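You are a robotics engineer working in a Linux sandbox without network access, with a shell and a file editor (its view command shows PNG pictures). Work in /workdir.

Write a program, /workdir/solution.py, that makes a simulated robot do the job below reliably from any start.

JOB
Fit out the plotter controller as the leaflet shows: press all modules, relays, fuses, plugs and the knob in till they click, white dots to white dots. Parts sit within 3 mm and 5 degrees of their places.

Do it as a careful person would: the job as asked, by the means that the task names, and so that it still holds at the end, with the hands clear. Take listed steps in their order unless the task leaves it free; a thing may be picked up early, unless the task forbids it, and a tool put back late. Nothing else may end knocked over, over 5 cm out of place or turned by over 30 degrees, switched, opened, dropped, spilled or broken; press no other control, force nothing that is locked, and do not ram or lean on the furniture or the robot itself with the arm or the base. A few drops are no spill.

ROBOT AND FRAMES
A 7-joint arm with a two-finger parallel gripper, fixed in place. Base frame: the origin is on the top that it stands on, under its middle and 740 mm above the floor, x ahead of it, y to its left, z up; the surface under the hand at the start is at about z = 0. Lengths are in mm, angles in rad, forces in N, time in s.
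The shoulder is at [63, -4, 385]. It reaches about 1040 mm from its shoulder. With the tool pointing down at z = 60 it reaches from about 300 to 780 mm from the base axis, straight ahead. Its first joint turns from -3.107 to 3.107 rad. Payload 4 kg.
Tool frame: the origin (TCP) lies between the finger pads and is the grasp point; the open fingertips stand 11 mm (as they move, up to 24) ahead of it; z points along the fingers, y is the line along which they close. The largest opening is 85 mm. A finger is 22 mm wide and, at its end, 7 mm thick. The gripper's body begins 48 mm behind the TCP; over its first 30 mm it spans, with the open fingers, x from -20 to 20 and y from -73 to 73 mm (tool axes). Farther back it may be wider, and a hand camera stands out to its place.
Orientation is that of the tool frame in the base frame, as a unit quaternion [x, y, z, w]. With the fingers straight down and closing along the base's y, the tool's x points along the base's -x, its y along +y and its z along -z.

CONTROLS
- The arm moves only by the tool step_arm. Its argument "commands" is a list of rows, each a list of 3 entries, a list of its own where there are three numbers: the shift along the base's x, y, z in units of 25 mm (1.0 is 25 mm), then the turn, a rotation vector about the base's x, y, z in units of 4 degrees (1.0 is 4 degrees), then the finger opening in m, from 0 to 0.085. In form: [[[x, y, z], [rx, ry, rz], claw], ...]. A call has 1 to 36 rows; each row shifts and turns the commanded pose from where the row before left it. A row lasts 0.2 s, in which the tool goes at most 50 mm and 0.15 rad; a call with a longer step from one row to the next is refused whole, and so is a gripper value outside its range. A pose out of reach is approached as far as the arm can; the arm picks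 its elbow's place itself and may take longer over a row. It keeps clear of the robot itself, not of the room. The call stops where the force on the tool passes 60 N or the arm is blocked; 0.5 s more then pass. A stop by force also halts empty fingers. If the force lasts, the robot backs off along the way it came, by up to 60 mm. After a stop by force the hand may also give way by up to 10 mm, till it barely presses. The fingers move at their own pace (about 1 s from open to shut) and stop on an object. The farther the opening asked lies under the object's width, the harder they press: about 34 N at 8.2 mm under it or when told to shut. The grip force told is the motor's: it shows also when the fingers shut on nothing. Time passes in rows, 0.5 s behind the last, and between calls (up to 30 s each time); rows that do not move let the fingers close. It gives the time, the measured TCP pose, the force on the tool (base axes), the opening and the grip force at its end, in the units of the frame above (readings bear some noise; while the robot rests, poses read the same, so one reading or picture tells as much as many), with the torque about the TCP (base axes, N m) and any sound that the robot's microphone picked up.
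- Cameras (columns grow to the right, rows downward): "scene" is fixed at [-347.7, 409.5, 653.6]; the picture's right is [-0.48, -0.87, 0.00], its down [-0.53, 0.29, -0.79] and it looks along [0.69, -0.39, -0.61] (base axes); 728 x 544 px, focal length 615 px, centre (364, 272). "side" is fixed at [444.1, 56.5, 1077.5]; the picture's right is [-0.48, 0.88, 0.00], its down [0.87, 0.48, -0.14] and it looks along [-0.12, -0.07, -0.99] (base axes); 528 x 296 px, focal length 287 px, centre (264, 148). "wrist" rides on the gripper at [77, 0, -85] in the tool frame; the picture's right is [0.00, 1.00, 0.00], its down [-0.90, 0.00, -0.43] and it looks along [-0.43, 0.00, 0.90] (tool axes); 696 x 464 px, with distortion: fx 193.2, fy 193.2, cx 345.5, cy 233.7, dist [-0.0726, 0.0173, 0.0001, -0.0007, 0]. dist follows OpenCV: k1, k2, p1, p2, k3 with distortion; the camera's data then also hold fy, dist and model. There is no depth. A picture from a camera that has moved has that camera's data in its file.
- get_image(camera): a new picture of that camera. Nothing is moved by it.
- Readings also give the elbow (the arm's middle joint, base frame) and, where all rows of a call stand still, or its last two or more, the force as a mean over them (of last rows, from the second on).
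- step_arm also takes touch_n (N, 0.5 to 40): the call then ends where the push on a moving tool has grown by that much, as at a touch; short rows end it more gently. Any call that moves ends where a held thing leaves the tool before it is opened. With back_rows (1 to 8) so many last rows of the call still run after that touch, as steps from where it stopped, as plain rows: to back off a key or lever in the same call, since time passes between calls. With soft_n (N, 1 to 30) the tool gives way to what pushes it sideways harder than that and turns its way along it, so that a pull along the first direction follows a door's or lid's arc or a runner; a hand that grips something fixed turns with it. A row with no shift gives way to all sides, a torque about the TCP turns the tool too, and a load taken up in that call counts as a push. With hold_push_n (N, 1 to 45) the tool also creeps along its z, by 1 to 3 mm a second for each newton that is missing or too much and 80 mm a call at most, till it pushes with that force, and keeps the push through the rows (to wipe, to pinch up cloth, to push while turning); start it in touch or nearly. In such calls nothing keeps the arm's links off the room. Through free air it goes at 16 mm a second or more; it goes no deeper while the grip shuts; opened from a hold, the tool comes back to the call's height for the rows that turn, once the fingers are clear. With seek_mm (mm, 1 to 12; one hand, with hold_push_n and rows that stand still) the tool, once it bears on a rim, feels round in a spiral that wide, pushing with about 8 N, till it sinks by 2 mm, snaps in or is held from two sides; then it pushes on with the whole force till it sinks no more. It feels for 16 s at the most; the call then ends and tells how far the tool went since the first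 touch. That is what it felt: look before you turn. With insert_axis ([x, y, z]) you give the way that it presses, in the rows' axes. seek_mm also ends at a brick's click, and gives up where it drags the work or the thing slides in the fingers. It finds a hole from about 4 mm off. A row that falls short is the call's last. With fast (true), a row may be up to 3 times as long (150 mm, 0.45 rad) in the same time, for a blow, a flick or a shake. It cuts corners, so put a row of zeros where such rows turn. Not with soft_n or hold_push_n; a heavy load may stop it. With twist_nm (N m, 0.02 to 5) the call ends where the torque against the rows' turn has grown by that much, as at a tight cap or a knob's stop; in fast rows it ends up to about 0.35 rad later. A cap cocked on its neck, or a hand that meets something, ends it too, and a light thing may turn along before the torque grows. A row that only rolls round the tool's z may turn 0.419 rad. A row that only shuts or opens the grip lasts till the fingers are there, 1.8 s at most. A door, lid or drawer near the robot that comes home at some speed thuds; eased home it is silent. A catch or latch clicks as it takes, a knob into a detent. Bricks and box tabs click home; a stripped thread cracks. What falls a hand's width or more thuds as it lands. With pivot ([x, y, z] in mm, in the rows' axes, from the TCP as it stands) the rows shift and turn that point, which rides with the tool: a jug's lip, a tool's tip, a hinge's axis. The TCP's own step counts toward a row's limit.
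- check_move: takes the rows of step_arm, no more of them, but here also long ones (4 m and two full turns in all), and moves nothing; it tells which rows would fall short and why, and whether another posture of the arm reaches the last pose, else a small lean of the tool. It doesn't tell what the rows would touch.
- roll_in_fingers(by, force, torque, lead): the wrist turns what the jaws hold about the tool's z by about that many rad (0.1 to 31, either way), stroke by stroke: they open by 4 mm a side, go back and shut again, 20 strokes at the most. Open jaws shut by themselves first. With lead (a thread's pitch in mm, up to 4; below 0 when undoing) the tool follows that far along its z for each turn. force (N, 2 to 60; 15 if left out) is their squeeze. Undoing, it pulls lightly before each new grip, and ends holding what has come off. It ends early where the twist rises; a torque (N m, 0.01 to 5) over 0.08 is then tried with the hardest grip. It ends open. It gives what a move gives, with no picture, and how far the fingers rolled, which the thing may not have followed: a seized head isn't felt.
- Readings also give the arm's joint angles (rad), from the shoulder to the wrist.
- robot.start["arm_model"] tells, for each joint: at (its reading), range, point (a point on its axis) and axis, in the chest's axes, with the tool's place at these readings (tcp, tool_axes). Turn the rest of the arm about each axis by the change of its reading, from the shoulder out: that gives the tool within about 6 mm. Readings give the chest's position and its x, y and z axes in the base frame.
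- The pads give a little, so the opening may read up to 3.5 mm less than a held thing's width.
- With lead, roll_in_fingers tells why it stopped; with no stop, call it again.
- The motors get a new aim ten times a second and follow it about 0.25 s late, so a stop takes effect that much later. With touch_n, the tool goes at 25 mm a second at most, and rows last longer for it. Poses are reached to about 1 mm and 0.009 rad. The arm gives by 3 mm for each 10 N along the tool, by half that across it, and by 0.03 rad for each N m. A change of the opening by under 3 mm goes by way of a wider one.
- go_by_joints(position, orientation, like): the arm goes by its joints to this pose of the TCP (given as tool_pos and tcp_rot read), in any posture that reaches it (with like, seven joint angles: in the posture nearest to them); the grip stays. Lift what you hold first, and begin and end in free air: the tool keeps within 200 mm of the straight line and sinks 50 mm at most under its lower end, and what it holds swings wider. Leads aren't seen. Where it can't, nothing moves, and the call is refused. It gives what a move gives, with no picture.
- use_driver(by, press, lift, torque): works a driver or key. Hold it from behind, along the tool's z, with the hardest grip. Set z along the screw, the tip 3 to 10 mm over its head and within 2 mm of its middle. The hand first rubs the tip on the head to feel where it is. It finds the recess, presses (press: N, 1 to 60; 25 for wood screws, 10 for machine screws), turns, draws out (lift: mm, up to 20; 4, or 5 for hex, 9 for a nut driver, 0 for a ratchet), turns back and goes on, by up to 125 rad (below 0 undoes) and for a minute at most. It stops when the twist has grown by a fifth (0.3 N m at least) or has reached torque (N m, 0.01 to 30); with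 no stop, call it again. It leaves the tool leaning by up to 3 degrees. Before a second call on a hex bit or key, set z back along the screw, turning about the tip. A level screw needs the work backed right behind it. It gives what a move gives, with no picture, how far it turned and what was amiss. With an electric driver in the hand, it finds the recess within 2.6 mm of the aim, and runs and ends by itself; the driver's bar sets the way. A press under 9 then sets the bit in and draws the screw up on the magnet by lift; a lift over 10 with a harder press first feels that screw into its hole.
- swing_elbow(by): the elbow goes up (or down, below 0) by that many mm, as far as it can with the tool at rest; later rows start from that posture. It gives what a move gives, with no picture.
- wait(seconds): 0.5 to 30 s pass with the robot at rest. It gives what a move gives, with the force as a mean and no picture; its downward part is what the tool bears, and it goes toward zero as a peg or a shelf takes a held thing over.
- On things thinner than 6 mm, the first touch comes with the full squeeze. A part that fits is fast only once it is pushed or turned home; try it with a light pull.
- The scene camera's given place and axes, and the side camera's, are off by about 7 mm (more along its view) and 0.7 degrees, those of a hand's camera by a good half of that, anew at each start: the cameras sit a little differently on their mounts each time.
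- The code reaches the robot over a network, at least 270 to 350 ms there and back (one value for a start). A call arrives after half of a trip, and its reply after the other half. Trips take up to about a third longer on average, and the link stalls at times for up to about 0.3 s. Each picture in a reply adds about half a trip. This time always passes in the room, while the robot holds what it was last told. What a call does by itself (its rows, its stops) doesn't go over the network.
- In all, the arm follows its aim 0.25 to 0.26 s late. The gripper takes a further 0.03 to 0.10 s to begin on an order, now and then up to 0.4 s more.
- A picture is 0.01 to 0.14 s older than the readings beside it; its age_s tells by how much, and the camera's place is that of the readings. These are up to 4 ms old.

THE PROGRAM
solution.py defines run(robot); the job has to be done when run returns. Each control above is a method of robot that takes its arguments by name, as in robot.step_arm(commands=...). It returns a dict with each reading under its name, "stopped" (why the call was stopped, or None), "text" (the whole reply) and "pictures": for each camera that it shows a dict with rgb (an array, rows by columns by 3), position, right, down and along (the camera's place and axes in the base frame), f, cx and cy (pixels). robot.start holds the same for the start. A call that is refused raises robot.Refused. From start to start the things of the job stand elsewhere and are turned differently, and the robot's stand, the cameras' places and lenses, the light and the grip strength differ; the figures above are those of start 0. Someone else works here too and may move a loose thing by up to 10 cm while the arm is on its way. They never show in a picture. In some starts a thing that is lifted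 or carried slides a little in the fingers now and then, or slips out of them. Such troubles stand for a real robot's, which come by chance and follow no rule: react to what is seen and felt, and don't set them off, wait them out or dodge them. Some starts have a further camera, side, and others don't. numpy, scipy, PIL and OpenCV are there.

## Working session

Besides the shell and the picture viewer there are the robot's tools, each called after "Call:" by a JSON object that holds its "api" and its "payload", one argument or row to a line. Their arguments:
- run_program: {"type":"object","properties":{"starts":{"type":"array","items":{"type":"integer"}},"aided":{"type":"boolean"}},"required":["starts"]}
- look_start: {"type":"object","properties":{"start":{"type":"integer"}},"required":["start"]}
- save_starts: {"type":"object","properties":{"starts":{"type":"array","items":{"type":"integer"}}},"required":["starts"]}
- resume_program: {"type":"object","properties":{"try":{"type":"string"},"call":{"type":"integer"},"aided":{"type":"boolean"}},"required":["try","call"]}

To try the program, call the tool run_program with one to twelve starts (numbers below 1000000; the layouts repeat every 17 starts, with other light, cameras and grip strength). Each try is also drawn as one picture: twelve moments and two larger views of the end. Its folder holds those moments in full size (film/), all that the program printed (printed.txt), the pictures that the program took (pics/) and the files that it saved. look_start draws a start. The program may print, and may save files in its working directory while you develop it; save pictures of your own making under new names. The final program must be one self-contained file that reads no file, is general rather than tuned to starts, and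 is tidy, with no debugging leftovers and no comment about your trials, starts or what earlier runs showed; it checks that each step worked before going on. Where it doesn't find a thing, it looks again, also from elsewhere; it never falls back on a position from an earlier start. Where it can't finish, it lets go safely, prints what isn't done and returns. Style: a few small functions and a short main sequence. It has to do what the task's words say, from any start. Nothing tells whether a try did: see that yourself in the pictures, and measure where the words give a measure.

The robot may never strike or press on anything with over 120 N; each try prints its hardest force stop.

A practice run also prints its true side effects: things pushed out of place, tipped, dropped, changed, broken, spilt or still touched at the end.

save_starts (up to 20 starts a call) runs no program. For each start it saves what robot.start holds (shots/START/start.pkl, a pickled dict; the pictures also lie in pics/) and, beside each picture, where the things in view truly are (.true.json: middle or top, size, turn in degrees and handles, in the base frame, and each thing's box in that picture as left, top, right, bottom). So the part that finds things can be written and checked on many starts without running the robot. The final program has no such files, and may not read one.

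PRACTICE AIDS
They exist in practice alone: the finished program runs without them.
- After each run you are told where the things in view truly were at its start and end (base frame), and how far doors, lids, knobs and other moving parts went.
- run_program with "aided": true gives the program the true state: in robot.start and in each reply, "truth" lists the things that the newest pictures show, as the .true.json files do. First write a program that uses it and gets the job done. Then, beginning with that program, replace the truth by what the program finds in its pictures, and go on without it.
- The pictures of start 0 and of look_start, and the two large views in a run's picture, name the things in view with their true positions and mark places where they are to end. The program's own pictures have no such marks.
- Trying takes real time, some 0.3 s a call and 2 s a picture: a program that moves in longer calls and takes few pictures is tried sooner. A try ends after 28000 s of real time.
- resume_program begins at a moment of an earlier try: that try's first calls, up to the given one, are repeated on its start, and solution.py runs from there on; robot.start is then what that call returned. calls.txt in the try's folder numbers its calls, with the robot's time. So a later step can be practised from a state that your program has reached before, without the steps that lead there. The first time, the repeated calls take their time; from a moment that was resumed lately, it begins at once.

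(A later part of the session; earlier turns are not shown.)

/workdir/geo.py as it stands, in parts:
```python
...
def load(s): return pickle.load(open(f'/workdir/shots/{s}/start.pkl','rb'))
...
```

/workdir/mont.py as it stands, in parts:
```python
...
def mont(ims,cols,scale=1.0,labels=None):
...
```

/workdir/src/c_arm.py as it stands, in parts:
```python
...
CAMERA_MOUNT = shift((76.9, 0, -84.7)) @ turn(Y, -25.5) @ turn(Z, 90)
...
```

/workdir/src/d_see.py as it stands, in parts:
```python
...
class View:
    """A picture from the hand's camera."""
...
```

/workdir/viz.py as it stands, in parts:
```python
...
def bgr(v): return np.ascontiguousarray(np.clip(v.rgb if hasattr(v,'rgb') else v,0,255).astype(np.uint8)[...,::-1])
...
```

```bash
cd /workdir && ls && wc -l src/*.py dev/*.py && cat src/a_base.py src/b_things.py
```

```text
body.py
build.py
dev
devlib.py
dump.py
geo.py
kin.py
lib.py
mont.py
pics
runs
shots
solution.py
src
start0
t1.py
tmp
viz.py
  150 src/a_base.py
   31 src/b_things.py
  192 src/c_arm.py
  123 src/d_see.py
   29 dev/e1.py
   31 dev/hooks.py
   20 dev/room.py
  576 total
"""Fits out the plotter controller: finds each part, stands it up if need be, and presses it into its socket.

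Lengths are in mm, forces in N and angles in degrees, except for joint angles. A pose is a 4 x 4 matrix.
"""
import itertools
from dataclasses import dataclass, field

import cv2
import numpy as np
from scipy.optimize import least_squares
from scipy.spatial.transform import Rotation

X, Y, Z = np.eye(3)


class Setback(Exception):
    """A step did not work out; the caller looks again and tries anew."""


# ---------------------------------------------------------------- geometry

def unit(v):
    return v / np.maximum(np.linalg.norm(v, axis=-1, keepdims=True), 1e-9)


def make_pose(axes, origin):
    axes, origin = np.asarray(axes, float), np.asarray(origin, float)
    pose = np.zeros(np.broadcast_shapes(axes.shape[:-2], origin.shape[:-1]) + (4, 4))
    pose[..., :3, :3], pose[..., :3, 3], pose[..., 3, 3] = axes, origin, 1
    return pose


def shift(by):
    return make_pose(np.eye(3), by)


def turn(axis, degrees=1.0):
    vectors = np.radians(degrees)[..., None] * np.asarray(axis, float)
    axes = Rotation.from_rotvec(vectors.reshape(-1, 3)).as_matrix()
    return make_pose(axes.reshape(vectors.shape + (3,)), np.zeros(3))


def flat_pose(place):
    """The pose on the table for (x, y, yaw)."""
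    place = np.asarray(place, float)
    return shift(place * (1, 1, 0)) @ turn(Z, place[..., 2])


def nudged(pose, step):
    """The pose shifted by step[:3] and turned about its own origin by step[3:], both in base axes."""
    return make_pose(turn(step[3:])[:3, :3] @ pose[:3, :3], pose[:3, 3] + step[:3])


def step_between(start, goal):
    spin = Rotation.from_matrix(goal[:3, :3] @ start[:3, :3].T).as_rotvec(degrees=True)
    return np.r_[goal[:3, 3] - start[:3, 3], spin]


def apply(pose, points):
    return np.asarray(points, float) @ np.swapaxes(pose[..., :3, :3], -1, -2) + pose[..., None, :3, 3]


def heading(v):
    return np.degrees(np.arctan2(v[..., 1], v[..., 0]))


def grid(*axes):
    return np.stack(np.meshgrid(*axes, indexing='ij'), -1).reshape(-1, len(axes)).astype(float)


inverse = np.linalg.inv


@dataclass
class Boxes:
    """Oriented boxes, for telling what would touch what."""
    poses: np.ndarray
    halves: np.ndarray

    def __add__(self, other):
        return Boxes(np.concatenate([self.poses, other.poses]), np.concatenate([self.halves, other.halves]))

    def distances(self, points):
        """From each point to each box."""
        axes, origins = self.poses[:, :3, :3], self.poses[:, :3, 3]
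        local = np.tensordot(points, axes, (-1, 1)) - np.einsum('bi,bij->bj', origins, axes)
        outside = np.abs(local) - self.halves
        return np.linalg.norm(np.maximum(outside, 0), axis=-1) + np.minimum(outside.max(-1), 0)

    def gaps(self, movers, poses, limit):
        """For each pose of the movers, their least gap to these boxes, up to the limit."""
        placed = poses[:, None] @ movers.poses
        near = self.distances(placed[..., :3, 3]) < np.linalg.norm(movers.halves, axis=1)[:, None] + limit
        pose, mover, box = np.nonzero(near)
        relative = inverse(self.poses)[box] @ placed[pose, mover]
        own = np.swapaxes(relative[:, :3, :3], 1, 2)
        axes = np.concatenate([np.broadcast_to(np.eye(3), own.shape), own]
                              + [unit(np.cross(own, edge) + 1e-6) for edge in (X, Y, Z)], 1)
        apart = (np.abs(axes @ relative[:, :3, 3:]) - np.abs(axes) @ self.halves[box, :, None]
                 - np.abs(axes @ relative[:, :3, :3]) @ movers.halves[mover, :, None])
        least = np.full(len(poses), float(limit))
        np.minimum.at(least, pose, apart[..., 0].max(1, initial=-np.inf))
        return least


def box(material, x, y, z, round_about=-1):
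    """A solid; each span is (from, to) or a half width about zero. It is a cylinder if given an axis."""
    spans = [span if isinstance(span, tuple) else (-span, span) for span in (x, y, z)]
    return material, np.sort(spans), round_about


def about(middle, half):
    return middle - half, middle + half


class Model:
    """A rigid thing made of boxes and cylinders."""

    def __init__(self, solids):
        self.materials, spans, self.round_about = zip(*solids)
        self.spans = np.array(spans, float)
        self.low, self.high = self.spans[..., 0].min(0), self.spans[..., 1].max(0)

    def boxes(self, pose=np.eye(4), margin=0.0):
        return Boxes(pose @ shift(self.spans.mean(2)), np.ptp(self.spans, axis=2) / 2 + margin)

    def hull(self, pose=np.eye(4), margin=0.0):
        return Boxes(pose @ shift([(self.low + self.high) / 2]), np.array([(self.high - self.low) / 2 + margin]))

    def cast(self, origin, rays):
        """For rays from one point: how far they go, and the face hit (3 * solid + axis; -1 for none)."""
        rays = np.where(np.abs(rays) < 1e-7, 1e-7, rays).T.astype(np.float32)
        ends = (self.spans - origin[:, None]).astype(np.float32)
        first, second = ends[..., :1] / rays, ends[..., 1:] / rays
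        enter, leave = np.minimum(first, second), np.maximum(first, second)
        for solid, axis in enumerate(self.round_about):
            if axis >= 0:
                across = [(axis + 1) % 3, (axis + 2) % 3]
                (u, v), (du, dv) = ends[solid, across].mean(1), rays[across]
                square = du * du + dv * dv
                inside = square * (np.ptp(ends[solid, across[0]]) / 2) ** 2 - (u * dv - v * du) ** 2
                root = np.sign(inside) * np.sqrt(np.abs(inside))
                enter[solid, across] = (u * du + v * dv - root) / square
                leave[solid, across] = (u * du + v * dv + root) / square
        depth = enter.max(1)
        depth[(depth > leave.min(1)) | (depth < 0)] = np.inf
        solid, ray = depth.argmin(0), np.arange(rays.shape[1])
        depth = depth[solid, ray]
        return depth, np.where(np.isfinite(depth), 3 * solid + enter[solid, :, ray].argmax(1), -1)


# ---------------------------------------------------------------- what the things look like

COLOURS = dict(table=(135, 155, 167), wood=(200, 180, 146), grey=(95, 97, 105), white=(215, 215, 215),
               black=(25, 25, 27), pcb=(38, 98, 62), print=(100, 130, 108), ink=(35, 60, 45), green=(55, 150, 80),
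               orange=(205, 110, 50), red=(175, 55, 55), yellow=(210, 175, 55), blue=(45, 90, 175),
               purple=(90, 50, 125), metal=(150, 148, 148), gold=(150, 125, 75))

LEAFLET_LEAN = turn(X, 60)
LEAFLET = Model([box('white', 210, (0, 300), (-2, 0))]
                + [box(name, x, y, (0, 0.1)) for name, x, y in (
                    ('ink', (-190, -115), (198, 238)), ('ink', (-78, 26), (22, 77)), ('ink', (77, 176), (12, 79)),
                    ('print', (-86, -14), (195, 232)), ('print', (2, 66), (184, 216)), ('print', (114, 190), (195, 235)),
                    ('print', (-200, -132), (99, 150)), ('print', (-65, 182), (99, 161)), ('print', (-200, -101), (10, 75)))])
LEAFLET_STAND = Model([box('white', 210, (3, 155), (0, 3))])
BIN = Model([box('white', (-305, 0), (0, 462), (0, 78))])
BIN_SIGHT = Model([box('white', (-6, 0), (0, 462), (0, 75)), box('white', (-150, 0), (0, 6), (0, 75)),
                   box('table', (-5, 22), (-40, 440), (-1, 0)), box('table', (-100, 22), (-40, 5), (-1, 0))])
WALLS = Model([box('wall', (-500, 1300), (480, 700), (0, 1500)), box('wall', (1070, 1300), (-600, 700), (0, 1500))])
TABLE = Model([box('table', 2000, 2000, (-50, 0))])
TRAY_TOP = 9.0
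TRAY = Model([box('wood', 115, 120, (0, TRAY_TOP))])
TRAY_SIGHT = Model([box('wood', 115, 120, (0, TRAY_TOP)), box('table', 135, 140, (-1, 0))])
PCB = 15.0
BOARD = Model([box('grey', 115, 80, (0, 10)), box('pcb', 110, 75, (13.4, PCB))]
              + [box('green', about(x, 12), about(57, 5), (PCB, PCB + 10)) for x in (-84, -39, 5, 49)]
              + [box('black', about(x + d, 2), about(11, 11), (PCB, PCB + 8)) for x in (-84, -39, 5, 49) for d in (-6.35, 6.35)]
              + [box('black', about(-79, 20), about(y, 2), (PCB, PCB + 8)) for y in (-36, -51)]
              + [box('orange', about(90, 9), about(57, 5), (PCB, PCB + 10)), box('red', about(90, 14), about(23, 6.5), (PCB, PCB + .1)),
                 box('yellow', about(90, 14), about(-10, 6.5), (PCB, PCB + .1)), box('metal', about(28, 3), about(-46, 3), (PCB, 42))])
```

```bash
cd /workdir && cat src/c_arm.py
```

```text
# ---------------------------------------------------------------- the arm and its hand

SHOULDER, UPPER_ARM, FOREARM, WRIST_TO_TCP = np.array([60, 0, 384.8]), 420.8, 314.4, 309.5
CAMERA_MOUNT = shift((76.9, 0, -84.7)) @ turn(Y, -25.5) @ turn(Z, 90)
POINTING_DOWN = turn(Y, 180)
STAND = Model([box('plate', (-90, 120), (-128, 212), (70, 100)), box('foot', (-95, 105), 95, (0, 70)),
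               box('column', about(60, 45), 45, (100, 300)), box('pole', about(-52, 30), about(172, 30), (100, 1500)),
               box('flange', about(-52, 44), about(172, 44), (100, 115))])


def tip_reach(opening):
    """How far the fingertips stand ahead of the TCP."""
    return np.sqrt(57.15 ** 2 - (opening / 2 - 5.2) ** 2) - 32.95


def hand_model(opening):
    """The pads exactly, the rest with room to spare."""
    tip, inner = tip_reach(opening), opening / 2
    solids = [box(name, width, (side * inner, side * (inner + thick)), (tip - back, tip - front))
              for name, width, thick, back, front in (('pad', 11, 7, 38, 0), ('finger', 11, 15, 42, 6),
                                                      ('knuckle', 17, 34, 62, 38)) for side in (-1, 1)]
    return Model(solids + [box('links', 22, min(inner + 56, 77), (-100, tip - 56)), box('body', 41, 43, (-215, -92)),
                           box('connector', (-59, -30), 24, (-128, -76)), box('camera', (38, 103), 18, (-128, -76)),
                           box('sensor', (30, 84), 54, (-168, -124))])


class Kinematics:
    def __init__(self, start):
        model = start['arm_model']
        chest = np.array(start['chest position'])
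        self.rest, self.axes = np.array(model['at']), unit(np.array(model['axis']))
        self.points, self.limits = np.array(model['point']) + chest, np.array(model['range'])
        self.tool = make_pose(Rotation.from_matrix(np.transpose(model['tool_axes'])).as_matrix(), model['tcp'] + chest)

    def forward(self, joints):
        """The tool's pose and the joints' places for each row of joint angles."""
        chain, places = np.eye(4), []
        for point, axis, angle in zip(self.points, self.axes, np.degrees(joints - self.rest).T):
            chain = chain @ shift(point) @ turn(axis, angle) @ shift(-point)
            places.append(apply(chain, [point])[:, 0])
        return chain @ self.tool, np.stack(places, 1)

    @staticmethod
    def backward(poses, swivel, flipped):
        """Joint angles with the elbow swung out by swivel, leaving aside the links' small sideways offsets."""
        def euler(m, near):
            angles = np.stack([np.arctan2(m[:, 1, 2], m[:, 0, 2]), np.arccos(np.clip(m[:, 2, 2], -1, 1)),
                               np.arctan2(m[:, 2, 1], -m[:, 2, 0])], 1)
            other = np.cos(angles[:, 0] - near) < 0
            angles[other] = angles[other] * (1, -1, 1) + (np.pi, 0, np.pi)
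            return (angles + np.pi) % (2 * np.pi) - np.pi

        wrist = poses[:, :3, 3] - WRIST_TO_TCP * poses[:, :3, 2] - SHOULDER
        span, bearing = np.linalg.norm(wrist, axis=1), heading(wrist)
        bend = np.arccos(np.clip((span ** 2 - UPPER_ARM ** 2 - FOREARM ** 2) / (2 * UPPER_ARM * FOREARM), -1, 1))
        lean = np.arccos(wrist[:, 2] / span) - np.arctan2(FOREARM * np.sin(bend), UPPER_ARM + FOREARM * np.cos(bend))
        upper = turn(unit(wrist), swivel) @ turn(Z, bearing) @ turn(Y, np.degrees(lean))
        hand = np.swapaxes(upper @ turn(Y, np.degrees(bend)), 1, 2) @ poses @ turn(Z, 180)
        return np.c_[euler(upper, np.radians(bearing)) * (1, 1, -1), bend, euler(hand, np.pi * flipped) * (-1, 1, -1)]

    def pulled(self, joints, pose):
        """The posture near these joint angles that comes closest to the pose."""
        for _ in range(12):
            here, *moved = self.forward(joints + np.r_[np.zeros((1, 7)), 1e-3 * np.eye(7)])[0]
            weights = np.repeat((1, 5), 3)
            slopes = np.transpose([step_between(here, there) * weights for there in moved]) * 1e3
            step = slopes.T @ np.linalg.solve(slopes @ slopes.T + 400 * np.eye(6), step_between(here, pose) * weights)
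            joints = np.clip(joints + step / max(1, 4 * np.abs(step).max()), *(self.limits + (0.06, -0.06)).T)
            joints[3] = max(joints[3], 0.3)
        return joints

    def slack(self, joints):
        """How far the tightest joint is from its end, or the elbow from being stretched."""
        room = np.minimum(joints - self.limits[:, 0], self.limits[:, 1] - joints)
        room[..., 3] = np.minimum(2 * room[..., 3], joints[..., 3] - 0.25)
        return room.min(-1)

    @staticmethod
    def link_gaps(places, obstacles):
        """How far the links stay from the obstacles, and the wrist from the shoulder."""
        share = np.linspace(0.2, 1, 7)[:, None, None]
        beads = np.concatenate([places[:, a] + share * (places[:, b] - places[:, a]) for a, b in ((1, 3), (3, 5), (5, 6))])
        column = SHOULDER * (1, 1, 0) + np.clip(beads[13:, :, 2:], 100, SHOULDER[2]) * Z
        return np.minimum(obstacles.distances(beads).min((0, 2)) - 52, np.linalg.norm(beads[13:] - column, axis=2).min(0) - 115)

    def postures(self, paths, obstacles, current):
        """For each path of poses, the cost of the best posture along it (inf for none) and its first joint angles."""
        costs, chosen = np.full(len(paths), np.inf), np.zeros((len(paths), 7))
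        for swivel, flipped in itertools.product((0, 12, -12, 25, -25, 40, -40, 55, -55, 70, -70), (0, 1)):
            joints = self.backward(paths.reshape(-1, 4, 4), swivel, flipped).reshape(len(paths), -1, 7)
            slack = self.slack(joints).min(1)
            nimble = np.hypot(np.sin(joints[..., 5]), 0.5 * np.cos(joints[..., 4])).min(1)
            cost = (abs(swivel) / 40 + 0.05 * np.abs(joints[:, 0] - current).max(1)
                    + 5 * np.maximum(0.3 - slack, 0) + 5 * np.maximum(0.35 - nimble, 0))
            smooth = np.abs(np.diff(joints, axis=1)).max((1, 2), initial=0) < 0.7
            rows = np.flatnonzero((slack > 0.08) & smooth & (cost < costs))
            if len(rows):
                gaps = self.link_gaps(self.forward(joints[rows].reshape(-1, 7))[1], obstacles)
                rows = rows[gaps.reshape(len(rows), -1).min(1) > 15]
                costs[rows], chosen[rows] = cost[rows], joints[rows, 0]
        return costs, chosen

    def route(self, start, goal, hand, obstacles):
        """Postures from start to goal such that turning the joints evenly between them touches nothing."""
        def gaps(joints):
            poses, places = self.forward(joints)
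            return np.minimum(obstacles.gaps(hand, poses, 18), self.link_gaps(places, obstacles) + 8)

        nodes = [start, goal]
        for joints, pose in zip((start, goal), self.forward(np.array(nodes))[0]):
            outward = unit((pose[:3, 3] - SHOULDER) * (1, 1, 0))
            for by in (40 * Z, 110 * Z, 260 * Z, -90 * pose[:3, 2], 120 * (outward + Z), 120 * (Z - outward)):
                nodes.append(self.pulled(joints, shift(by) @ pose))
            nodes += [np.r_[np.radians(heading(outward)), 0.1, 0, 1.5, other[4:]] for other in (start, goal)]
        nodes += [np.r_[0.7 * joints[0], joints[1:]] for joints in nodes]
        nodes = np.array(nodes)
        lengths = np.abs(nodes[:, None] - nodes).max(2) + 0.3 * np.abs(nodes[:, None] - nodes).sum(2) + 0.5
        needed = np.full(len(nodes), 17.0)
        needed[:2] = gaps(nodes[:2]) - 2
        reached, queue = {}, [(0.0, [0])]
        while queue and 1 not in reached:
            queue.sort(key=lambda entry: -entry[0] - (entry[1][-1] != 1) * lengths[entry[1][-1], 1])
            length, path = queue.pop()
            a, b = ([0] + path)[-2:]
            if b in reached:
                continue
            share = np.linspace(0, 1, int(12 * lengths[a, b]))
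            if (gaps(nodes[a] + share[:, None] * (nodes[b] - nodes[a])) >= min(needed[a], needed[b])).all():
                reached[b] = path
                queue += [(length + lengths[b, c], path + [c]) for c in range(len(nodes)) if c not in reached]
        if 1 not in reached:
            raise Setback('no free way for the arm')
        return [joints for a, b in itertools.pairwise(nodes[reached[1]]) for joints in self.legs(a, b)]

    def legs(self, start, goal):
        """Splits a joint move until the tool neither strays far from the straight line nor sinks."""
        way = self.forward(np.linspace(start, goal, 15))[0][:, :3, 3]
        if np.abs(way - np.linspace(way[0], way[-1], 15)).max() < 110 and way[:, 2].min() > way[[0, -1], 2].min() - 30:
            return [goal]
        return self.legs(start, (start + goal) / 2) + self.legs((start + goal) / 2, goal)


class Arm:
    """Moves the robot and keeps its newest readings."""

    def __init__(self, robot):
        self.robot, self.kinematics, self.mount = robot, Kinematics(robot.start), CAMERA_MOUNT
        self.read(robot.start)
        self.aim, self.asked = self.pose, min(self.opening, 85.0)

    def read(self, reply):
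        self.pose = make_pose(Rotation.from_quat(reply['tcp_rot']).as_matrix(), reply['tool_pos'])
        self.joints, self.opening = np.array(reply['joint angles']), reply['grip_width']
        self.force = np.array(reply.get('mean force', reply['ft_force']))
        self.stopped, self.text = reply['stopped'], reply['text']
        if self.stopped:
            self.aim = self.pose

    def send(self, steps, **options):
        rows = [[(step[:3] / 25).tolist(), (step[3:] / 4).tolist(), float(self.asked) / 1000] for step in steps]
        self.read(self.robot.step_arm(commands=rows, **options))

    def glide(self, goal, pace=12.0, rest=1, **options):
        """Goes straight to the goal, by pace mm a row."""
        step = step_between(self.aim, goal)
        count = int(min(max(np.linalg.norm(step[:3]) / pace, np.linalg.norm(step[3:]) / 4), 34 - rest)) + 1
        self.aim = goal
        self.send([step / count] * count + [np.zeros(6)] * rest, **options)

    def set_fingers(self, opening):
        self.asked = np.clip(opening, 0, 85)
        self.send([np.zeros(6)] * 3)

    def travel(self, pose, joints, obstacles, load=None):
        hand = hand_model(self.opening).boxes()
        goal = self.kinematics.pulled(joints, pose)
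        for joints in self.kinematics.route(self.joints, goal, hand + load if load else hand, obstacles):
            aim = self.kinematics.forward(joints[None])[0][0]
            try:
                reply = self.robot.go_by_joints(position=aim[:3, 3].tolist(), like=joints.tolist(),
                                                orientation=Rotation.from_matrix(aim[:3, :3]).as_quat().tolist())
            except self.robot.Refused as refusal:
                raise Setback(str(refusal))
            self.aim = aim
            self.read(reply)
            if self.stopped:
                raise Setback(self.stopped)

    def look(self):
        return View(self.robot.get_image(camera='wrist')['pictures']['wrist'], self.opening, self.mount)
```

```bash
cd /workdir && cat src/d_see.py dev/hooks.py dev/room.py dev/e1.py build.py
```

```text
# ---------------------------------------------------------------- pictures

def tones(rgb):
    """Log brightness, red against green, and yellow against blue."""
    return np.log(np.float32(rgb) + 12) @ np.float32([[1 / 3, 1, 0.5], [1 / 3, -1, 0.5], [1 / 3, 0, -1]])


def sample(image, pixels):
    """The image's values at (..., 2) pixels; zero outside of it."""
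    flat = pixels.reshape(-1, 2).astype(np.float32)
    rows = np.resize(flat, (len(flat) // 1024 + 1, 1024, 2))
    values = cv2.remap(image, rows, None, cv2.INTER_LINEAR)
    return values.reshape((-1,) + image.shape[2:])[:len(flat)].reshape(pixels.shape[:-1] + image.shape[2:])


class View:
    """A picture from the hand's camera."""

    def __init__(self, picture, opening, mount):
        axes = np.transpose([picture['right'], picture['down'], picture['along']])
        self.tool = make_pose(Rotation.from_matrix(axes).as_matrix(), picture['position']) @ inverse(CAMERA_MOUNT)
        self.camera, self.opening = self.tool @ mount, opening
        self.rgb = np.float32(picture['rgb'])
        self.focal = np.array([picture['f'], picture.get('fy', picture['f'])])
        self.centre, self.lens = np.array([picture['cx'], picture['cy']]), np.array(picture.get('dist', np.zeros(5)), float)
        height, width = self.rgb.shape[:2]
        columns, rows = np.arange(1.5, width, 4), np.arange(1.5, height, 4)
        _, face = hand_model(opening).cast(mount[:3, 3], self.rays(grid(columns, rows)) @ self.tool[:3, :3])
        free = cv2.resize(np.uint8(face < 0).reshape(len(columns), -1).T, (width, height))
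        self.free = cv2.erode(free, np.ones((5, 5), np.uint8), borderValue=0)

    def rays(self, pixels):
        bent = (np.asarray(pixels, float) - self.centre) / self.focal
        flat = cv2.undistortPointsIter(bent[:, None], np.eye(3), self.lens, None, None, (cv2.TERM_CRITERIA_COUNT, 15, 0))
        return unit(np.c_[flat[:, 0], np.ones(len(flat))]) @ self.camera[:3, :3].T

    def project(self, points):
        local = (points - self.camera[:3, 3]) @ self.camera[:3, :3]
        x, y = (np.clip(local[..., i] / np.maximum(local[..., 2], 1e-3), -4, 4) for i in (0, 1))
        k1, k2, p1, p2, k3 = self.lens
        square = x * x + y * y
        scale = 1 + square * (k1 + square * (k2 + square * k3)) + 2 * (p1 * y + p2 * x)
        return np.stack([x * scale + p2 * square, y * scale + p1 * square], -1) * self.focal + self.centre

    def shows(self, points):
        return sample(self.free, self.project(points)) > 0


# ---------------------------------------------------------------- finding the large things

def surface(model, spacing, facing=Z):
    """Points on the model as seen from afar, with their tones."""
    middle, radius = (model.low + model.high) / 2, np.linalg.norm(model.high - model.low) / 2
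    across = np.arange(-radius, radius, spacing)
    slanted = turn(facing, 17)[:3, :3] @ np.c_[np.cross(Y, facing), Y]
    eye = middle + 3000 * facing
    rays = unit(middle + grid(across, across) @ slanted.T - eye)
    depth, face = model.cast(eye, rays)
    hit = face >= 0
    return eye + depth[hit, None] * rays[hit], tones([COLOURS[model.materials[f // 3]] for f in face[hit]])


def likeness(points, expected, places, views, step):
    """For each (x, y, yaw), how well the pictures' tones at the points correlate with the expected ones."""
    weights, total, count = np.float32((0.4, 1, 1)), 0, 0
    world = np.float32(apply(flat_pose(places), points))
    for view in views:
        pixels = view.project(world)
        seen = np.float32(sample(view.free, pixels))[..., None]
        blur = max(0.6, 0.3 * step * view.focal[0] / view.camera[2, 3])
        found = sample(cv2.GaussianBlur(tones(view.rgb), (0, 0), blur), pixels)
        number = seen.sum(1, keepdims=True) + 1e-3
        a, b = ((v - (v * seen).sum(1, keepdims=True) / number) * seen * weights for v in (found, expected))
        total, count = total + 2 * (a * b).sum((1, 2)), count + (a * a + b * b).sum((1, 2))
    return total / (count + 0.3 * len(points) * np.var(expected * weights, 0).sum())


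def locate(points, expected, places, views, step):
    """The best of the places, refined on ever finer grids, with its likeness."""
    around = grid((-1, 0, 1), (-1, 0, 1), (-0.5, 0, 0.5))
    for keep in (12, 6, 3, 1, 1, 1, 1, 1):
        scores = np.concatenate([likeness(points, expected, some, views, step)
                                 for some in np.array_split(places, len(places) * len(points) // 500000 + 1)])
        best, step = places[np.argsort(-scores)[:keep]], step * 0.62
        places = (best[:, None] + step * around).reshape(-1, 3)
    return flat_pose(best[0]), scores.max()


def places_in(frame, xs, ys, yaws):
    places = grid(xs, ys, yaws)
    return np.c_[apply(frame, places)[:, :2], places[:, 2] + heading(frame[:3, 0])]


def find_board(views):
    spots = grid(np.arange(-300, 900, 20), np.arange(-800, 800, 20), [PCB])
    nearby = spots[:, None] + grid((-40, 0, 40), (-40, 0, 40), [0])
    green = np.max([(sample(tones(view.rgb), view.project(nearby))[..., 1] < -0.3).mean(1) for view in views], 0)
    places = ((spots[green > 0.5] * (1, 1, 0))[:, None] + grid([0], [0], np.arange(0, 360, 12))).reshape(-1, 3)
    if not len(places):
        return None, 0.0
    rim = grid(np.arange(-135, 136, 10), np.arange(-100, 101, 10), [0])
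    rim = rim[(np.abs(rim) > BOARD.high + 4).any(1)]
    points, expected = surface(BOARD, 8)
    return locate(np.r_[points, rim], np.r_[expected, tones([COLOURS['table']] * len(rim))], places, views, 20)


def find_leaflet(views, board):
    points, expected = surface(LEAFLET, 16)
    places = np.concatenate([places_in(board @ turn(Z, yaw), np.arange(-150, 151, 25), np.arange(90, 400, 25), [0])
                             for yaw in range(0, 360, 10)])
    return locate(apply(LEAFLET_LEAN, points), expected, places, views, 25)


def find_tray(views, leaflet, side):
    places = places_in(leaflet, side * np.arange(60, 480, 20), np.arange(-340, -60, 20), np.arange(-30, 31, 10))
    return locate(*surface(TRAY_SIGHT, 7), places, views, 20)


def find_bin(views, leaflet):
    places = places_in(leaflet, np.arange(-620, -220, 12), np.arange(-420, -180, 16), (-4, 0, 4))
    return locate(*surface(BIN_SIGHT, 7, unit(X + Z)), places, views, 12)


import pickle as _pk, time as _time, traceback as _tb
np.set_printoptions(precision=2, suppress=True, linewidth=200)
_T0=_time.time()
def log(*a):
    with open('log.txt','a') as f: print(*a,file=f)
class Spy:
    """wraps the robot: logs calls, saves pictures"""
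    def __init__(s,robot):
        s.r=robot;s.start=robot.start;s.Refused=robot.Refused;s.n=0;s.k=0;s.last=robot.start;s.tag='';s.truth=robot.start.get('truth',[])
        globals()['SPY']=s
    def __getattr__(s,name):
        def call(**kw):
            s.k+=1
            try: r=getattr(s.r,name)(**kw)
            except s.Refused as e:
                log(f'    #{s.k}',name,'REFUSED',e,{k:np.round(v,2) for k,v in kw.items() if k!='commands'});raise
            s.truth=r.get('truth',s.truth)
            if name=='get_image':
                d=dict(r);d['state']={k:v for k,v in s.last.items() if k not in('pictures','truth','arm_model')};d['tag']=s.tag;d['call']=s.k
                d['pictures']={c:{k:v for k,v in p.items() if k!='rgb'} for c,p in r['pictures'].items()}
                _pk.dump(d,open(f'shot{s.n:03d}.pkl','wb'));log(f'    #{s.k} shot {s.n}',s.tag);s.n+=1
            elif 'tool_pos' in r:
                s.last=r
                extra=[l for l in r['text'].split('\n') if l.split(':')[0] not in('time','tool_pos','tcp_rot','ft_force','mean force','torque','grip_width','finger_force','joint angles','elbow','chest position','chest axes',"joints allow a turn about the tool's z of")]
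                o={k:v for k,v in kw.items() if k not in('commands','position','orientation','like')}
                dq=f"dq {np.abs(np.array(r['joint angles'])-kw['like']).max():.2f} q {np.array(r['joint angles'])}" if 'like' in kw else f"d {np.sum([c[0] for c in kw['commands']],0)*25} g{kw['commands'][-1][2]*1000:.1f}" if 'commands' in kw else ''
                log(f'    #{s.k}',name[:4],f"t{r['time']:.0f}/{_time.time()-_T0:.0f}",dq,o or '','->',r['tool_pos'],'F',r.get('mean force',r['ft_force']),'w',r['grip_width'],r['finger_force'],*extra)
            return r
        return call
def xyy(P): return np.r_[P[:2,3],heading(P[:3,0])]
def dev_room(arm,robot):
    b=[t for t in robot.start['truth'] if 'main board' in t['name']][0]['centre']
    arm.glide(shift((0,0,360-arm.pose[2,3]))@arm.pose,pace=30)
    obs=TABLE.boxes(shift(290*Z))
    obs=STAND.boxes()
    az=heading(b-SHOULDER);V=[]
    for d in (0,-45,45):
        P=shift(SHOULDER*(1,1,0))@turn(Z,az+d)@shift((380,0,350))@turn(Z,-15*np.sign(arm.joints[6]))@POINTING_DOWN
        c,q=arm.kinematics.postures(P[None,None],obs,arm.joints);arm.travel(P,q[0],obs);V.append(arm.look())
    B,sb=find_board(V);L,sl=find_leaflet(V,B);T=[find_tray(V,L,d)[0] for d in(-1,1)];N,sn=find_bin(V,L)
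    W=make_pose(L[:3,:3],N[:3,3])
    obs=STAND.boxes()+TABLE.boxes()+BOARD.hull(B)+LEAFLET.hull(L@LEAFLET_LEAN,8)+BIN.hull(N,5)+WALLS.boxes(W)
    return B,L,T,N,obs
def dev_visit(arm,P,obs,need=6):
    if obs.gaps(hand_model(arm.opening).boxes(),P[None],20)[0]<need: log('blocked');return False
    c,q=arm.kinematics.postures(P[None,None],obs,arm.joints)
    if not np.isfinite(c[0]): log('unreachable');return False
    try: arm.travel(P,q[0],obs)
    except Setback as e: log('setback',e);return False
    return True
def run(robot):
    robot=Spy(robot);arm=Arm(robot)
    B,L,T,N,obs=dev_room(arm,robot)
    low=obs+TABLE.boxes(shift(32*Z))
    robot.tag='board'
    for y in range(0,360,45):
        for t,h,back,side in ((15,190,10,0),(0,150,60,0),(-20,125,50,-45),(-20,125,50,45)):
            R=(B@turn(Z,y)@turn(Y,t)@POINTING_DOWN)[:3,:3]
            cam=apply(B,[(side,0,h)])[0]-(B@turn(Z,y))[:3,0]*back
            if dev_visit(arm,make_pose(R,cam-R@CAMERA_MOUNT[:3,3]),low): arm.look()
    robot.tag='tray'
    for Tr in T:
      for y in range(0,360,90):
        for t,h,back,side in ((0,170,70,0),(-20,120,70,0)):
            R=(Tr@turn(Z,y)@turn(Y,t)@POINTING_DOWN)[:3,:3]
            cam=apply(Tr,[(side,0,h)])[0]-(Tr@turn(Z,y))[:3,0]*back
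            if dev_visit(arm,make_pose(R,cam-R@CAMERA_MOUNT[:3,3]),low): arm.look()
    P=L@shift((-130,-480,70))@POINTING_DOWN
    if dev_visit(arm,P,low):
        for w in (85,50,30,20,10,0):
            arm.set_fingers(w);robot.tag=f'fingers{w}';arm.look()
            G=shift((0,0,tip_reach(w)+2-70))@P
            arm.glide(G);log('err',step_between(G,arm.pose))
            arm.glide(G);log('err',step_between(G,arm.pose))
            for i in range(2):
                arm.glide(nudged(arm.aim,step_between(arm.pose,G)));log('corr',step_between(G,arm.pose))
            for i in range(6):
                arm.glide(shift(-Z*.8)@arm.aim,rest=3);log('tip',w,round(arm.pose[2,3]-tip_reach(w),2),arm.force)
            arm.glide(P)
import glob,sys
def source(extra=()):
    return ''.join(open(f).read() for f in sorted(glob.glob('/workdir/src/*.py'))+list(extra))
if __name__=='__main__':
    open('/workdir/lib.py','w').write(source())
    open('/workdir/solution.py','w').write(source(sys.argv[1:]).rstrip()+'\n')
```

```bash
cd /workdir && cat geo.py viz.py mont.py dump.py; ls runs runs/008_start3 | head -90; grep shot runs/008_start3/log.txt | tr '\n' ' '
```

```text
import numpy as np, cv2, pickle, json
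def load(s): return pickle.load(open(f'/workdir/shots/{s}/start.pkl','rb'))
def camR(p): return np.array([p['right'],p['down'],p['along']],float).T
def ray(p,uv):
    K=np.array([[p['f'],0,p['cx']],[0,p.get('fy',p['f']),p['cy']],[0,0,1]])
    d=np.array(p.get('dist',np.zeros(5)),float)
    n=cv2.undistortPoints(np.array(uv,float).reshape(-1,1,2),K,d).reshape(-1,2)
    return np.c_[n,np.ones(len(n))]@camR(p).T
def onz(p,uv,z=0):
    r=ray(p,uv);o=np.array(p['position']);return o+r*((z-o[2])/r[:,2])[:,None]
def tri(obs):
    A=np.zeros((3,3));b=np.zeros(3)
    for p,uv in obs:
        r=ray(p,uv)[0];r/=np.linalg.norm(r);M=np.eye(3)-np.outer(r,r);A+=M;b+=M@np.array(p['position'])
    return np.linalg.solve(A,b)
def proj(p,X):
    X=np.array(X,float);c=(X-np.array(p['position']))@camR(p)
    x=c[...,0]/c[...,2];y=c[...,1]/c[...,2];k1,k2,p1,p2,k3=p.get('dist',np.zeros(5));r=x*x+y*y;s=1+k1*r+k2*r*r
    return np.stack([p['cx']+p['f']*(x*s+2*p1*x*y+p2*(r+2*x*x)),p['cy']+p.get('fy',p['f'])*(y*s+p1*(r+2*y*y)+2*p2*x*y)],-1)
def rect(p,c,u,v,w,h,s):
    a,b=np.meshgrid((np.arange(int(w*s))+.5)/s-w/2,h/2-(np.arange(int(h*s))+.5)/s)
    X=np.array(c)+a[...,None]*np.array(u)+b[...,None]*np.array(v)
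    m=proj(p,X).astype(np.float32)
    return cv2.remap(np.ascontiguousarray(p['rgb'][...,::-1]),m[...,0],m[...,1],cv2.INTER_LANCZOS4)
def shot(run,n,cam='wrist'):
    import glob
    return pickle.load(open(glob.glob(f'/workdir/runs/{run:03d}_*/shot{n:03d}*.pkl')[0],'rb'))['pictures'][cam]
def grid(im,w,h,s,step=10,c=(0,0),col=(0,255,255),alpha=0.35):
    o=im.copy()
    for x in np.arange(np.ceil((c[0]-w/2)/step)*step,c[0]+w/2,step):
        px=int((x-c[0]+w/2)*s);cv2.line(o,(px,0),(px,im.shape[0]),col,1);cv2.putText(im,f'{x:g}',(px+1,10),0,0.35,col,1);cv2.putText(o,f'{x:g}',(px+1,10),0,0.35,col,1)
    for y in np.arange(np.ceil((c[1]-h/2)/step)*step,c[1]+h/2,step):
        py=int((h/2-y+c[1])*s);cv2.line(o,(0,py),(im.shape[1],py),col,1);cv2.putText(im,f'{y:g}',(0,py-1),0,0.35,col,1);cv2.putText(o,f'{y:g}',(0,py-1),0,0.35,col,1)
    return cv2.addWeighted(o,alpha,im,1-alpha,0)
def gam(im,g=0.6): return (255*(im/255.)**g).astype(np.uint8)
import glob
def shots(run,s='*'):
    return [pickle.load(open(f,'rb')) for f in sorted(glob.glob(f'/workdir/runs/{run:03d}_start{s}/shot*.pkl'))]
from lib import *
import geo,pickle,glob,time,sys
from mont import mont
np.set_printoptions(precision=2,suppress=True,linewidth=170)
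def bgr(v): return np.ascontiguousarray(np.clip(v.rgb if hasattr(v,'rgb') else v,0,255).astype(np.uint8)[...,::-1])
def wire(im,project,boxes,col=(0,0,255),scale=1):
    C=grid((-1,1),(-1,1),(-1,1))
    for P,h in zip(boxes.poses,boxes.halves):
        c=apply(P,C*h)
        for i in range(8):
            for b in (1,2,4):
                if not i&b:
                    px=project(c[i]+np.linspace(0,1,12)[:,None]*(c[i|b]-c[i]))
                    cv2.polylines(im,[np.int32(np.clip((px+.5)*scale-.5,-5000,5000)*16)],False,col,1,cv2.LINE_AA,4)
    return im
def xyy(P): return np.r_[P[:2,3],heading(P[:3,0])]
import sys,cv2,numpy as np
def mont(ims,cols,scale=1.0,labels=None):
    h=max(i.shape[0] for i in ims);w=max(i.shape[1] for i in ims)
    h=int(h*scale);w=int(w*scale)
    rows=(len(ims)+cols-1)//cols
    M=np.zeros((rows*h,cols*w,3),np.uint8)
    for k,i in enumerate(ims):
        if i.ndim==2: i=cv2.cvtColor(i,cv2.COLOR_GRAY2BGR)
        if scale!=1: i=cv2.resize(i,(int(i.shape[1]*scale),int(i.shape[0]*scale)),interpolation=cv2.INTER_AREA if scale<1 else cv2.INTER_CUBIC)
        i=i.copy()
        if labels: cv2.putText(i,str(labels[k]),(3,12),0,0.42,(0,255,255),1)
        M[k//cols*h:k//cols*h+i.shape[0],k%cols*w:k%cols*w+i.shape[1]]=i
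    return M
if __name__=='__main__':
    out,cols,scale=sys.argv[1],int(sys.argv[2]),float(sys.argv[3])
    fs=sys.argv[4:]
    cv2.imwrite(out,mont([cv2.imread(f) for f in fs],cols,scale,[f[-28:] for f in fs]))
import json,sys
for s in map(int,sys.argv[1:]):
    T={}
    print('== start',s)
    for c in ['scene','wrist','side']:
        d=json.load(open(f'shots/{s}/pics/000_{c}.true.json'))
        for t in d['things']:
            T[(t['name'],tuple(t.get('centre',t.get('top',[]))))]=t
    for k,t in sorted(T.items()):
        print('  ',t['name'],t.get('centre'),t['size'] if s==0 or 'knob' in t['name'] else '',t.get('yaw'),t.get('tilt'),t.get('foot_top_z'),{a:b for a,b in t.items() if a not in('name','centre','size','yaw','tilt','foot_top_z','box')} or '')
runs:
002_start1
003_start0
004_start13
006_start7
007_start0
007_start1
007_start2
007_start3
007_start4
007_start5
007_start6
007_start7
007_start8
008_start3
008_start4

runs/008_start3:
calls.txt
film
film.png
log.txt
pics
printed.txt
shot000.pkl
shot001.pkl
shot002.pkl
shot003.pkl
shot004.pkl
shot005.pkl
shot006.pkl
shot007.pkl
shot008.pkl
shot009.pkl
shot010.pkl
shot011.pkl
shot012.pkl
shot013.pkl
shot014.pkl
shot015.pkl
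shot016.pkl
shot017.pkl
shot018.pkl
shot019.pkl
shot020.pkl
shot021.pkl
shot022.pkl
shot023.pkl
shot024.pkl
shot025.pkl
shot026.pkl
shot027.pkl
shot028.pkl
shot029.pkl
shot030.pkl
shot031.pkl
shot032.pkl
shot033.pkl
shot034.pkl
shot035.pkl
shot036.pkl
shot037.pkl
shot038.pkl
shot039.pkl
shot040.pkl
shot041.pkl
shot042.pkl
shot043.pkl
shot044.pkl
shot045.pkl
shot046.pkl
shot047.pkl
shot048.pkl
shot049.pkl
shot050.pkl
shot051.pkl
shot052.pkl
solution.py
    #3 shot 0      #5 shot 1      #7 shot 2      #10 shot 3 board     #14 shot 4 board     #17 shot 5 board     #19 shot 6 board     #22 shot 7 board     #24 shot 8 board     #27 shot 9 board     #29 shot 10 board     #32 shot 11 board     #34 shot 12 board     #37 shot 13 board     #39 shot 14 board     #43 shot 15 board     #45 shot 16 board     #49 shot 17 board     #51 shot 18 board     #55 shot 19 board     #57 shot 20 board     #60 shot 21 board     #63 shot 22 board     #66 shot 23 board     #68 shot 24 board     #71 shot 25 board     #73 shot 26 board     #76 shot 27 board     #78 shot 28 board     #81 shot 29 board     #83 shot 30 board     #86 shot 31 board     #89 shot 32 board     #92 shot 33 board     #94 shot 34 board     #97 shot 35 tray     #99 shot 36 tray     #101 shot 37 tray     #104 shot 38 tray     #106 shot 39 tray     #110 shot 40 tray     #112 shot 41 tray     #114 shot 42 tray     #116 shot 43 tray     #119 shot 44 tray     #122 shot 45 tray     #124 shot 46 tray     #128 shot 47 fingers85     #141 shot 48 fingers50     #154 shot 49 fingers30     #167 shot 50 fingers20     #180 shot 51 fingers10     #193 shot 52 fingers0 
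```

View /workdir/start0/pics/000_scene.png

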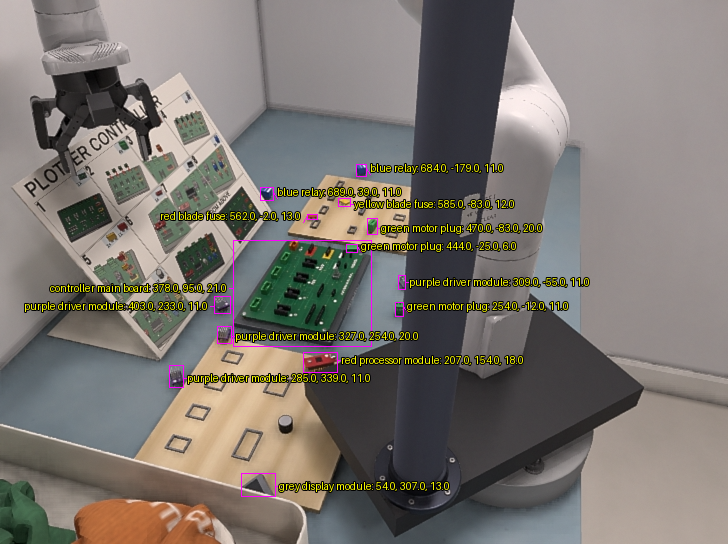

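```bash
cd /workdir && cat >> viz.py <<'EOF'
def load_run(run,s):
    """list of dicts with picture (rgb), state, tag, truth"""
    d=f'/workdir/runs/{run:03d}_start{s}'
    fs=sorted(glob.glob(d+'/shot*.pkl'));ps=[p for p in sorted(glob.glob(d+'/pics/*_wrist.png'),key=lambda p:int(p.split('/')[-1].split('_')[0])) if not p.split('/')[-1].startswith('000_')]
    out=[]
    for i,f in enumerate(fs):
        r=pickle.load(open(f,'rb'));p=r['pictures'].get('wrist')
        if p is None: continue
        if 'rgb' not in p: r['png']=ps[len(out)]
        r['pic']=p;out.append(r)
    return out
def view_of(r,mount=CAMERA_MOUNT):
    p=dict(r['pic'])
    if 'rgb' not in p: p['rgb']=cv2.imread(r['png'])[...,::-1]
    return View(p,r['state']['grip_width'] if 'state' in r else 85,mount)
EOF
python3 build.py dev/hooks.py dev/room.py dev/e1.py
cat > t1.py <<'EOF'
from viz import *
S=load_run(8,3)
cv2.imwrite('tmp/a.png',mont([bgr(view_of(r)) for r in S[3:7]],2,1.0,range(3,7)))
print(S[3]['truth'][0], S[3]['pic'].keys())
print({k:v for k,v in S[3]['pic'].items()})
EOF
python3 t1.py
```

```text
{'name': 'controller main board', 'centre': [450.0, -285.0, 21.0], 'size': [230.0, 160.0, 42.0], 'yaw': 180.0, 'tilt': 0, 'foot_top_z': [0.0, 42.0]} dict_keys(['position', 'right', 'down', 'along', 'f', 'cx', 'cy', 'fy', 'dist', 'model', 'age_s'])
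{'position': array([ 469. , -285.2,  189.9]), 'right': array([-0.01, -1.  ,  0.  ]), 'down': array([-0.98,  0.01,  0.18]), 'along': array([-0.18,  0.  , -0.98]), 'f': 193.2, 'cx': 345.5, 'cy': 233.7, 'fy': 193.2, 'dist': array([-0.07,  0.02,  0.  , -0.  ,  0.  ]), 'model': 'radial', 'age_s': 0.031}
```

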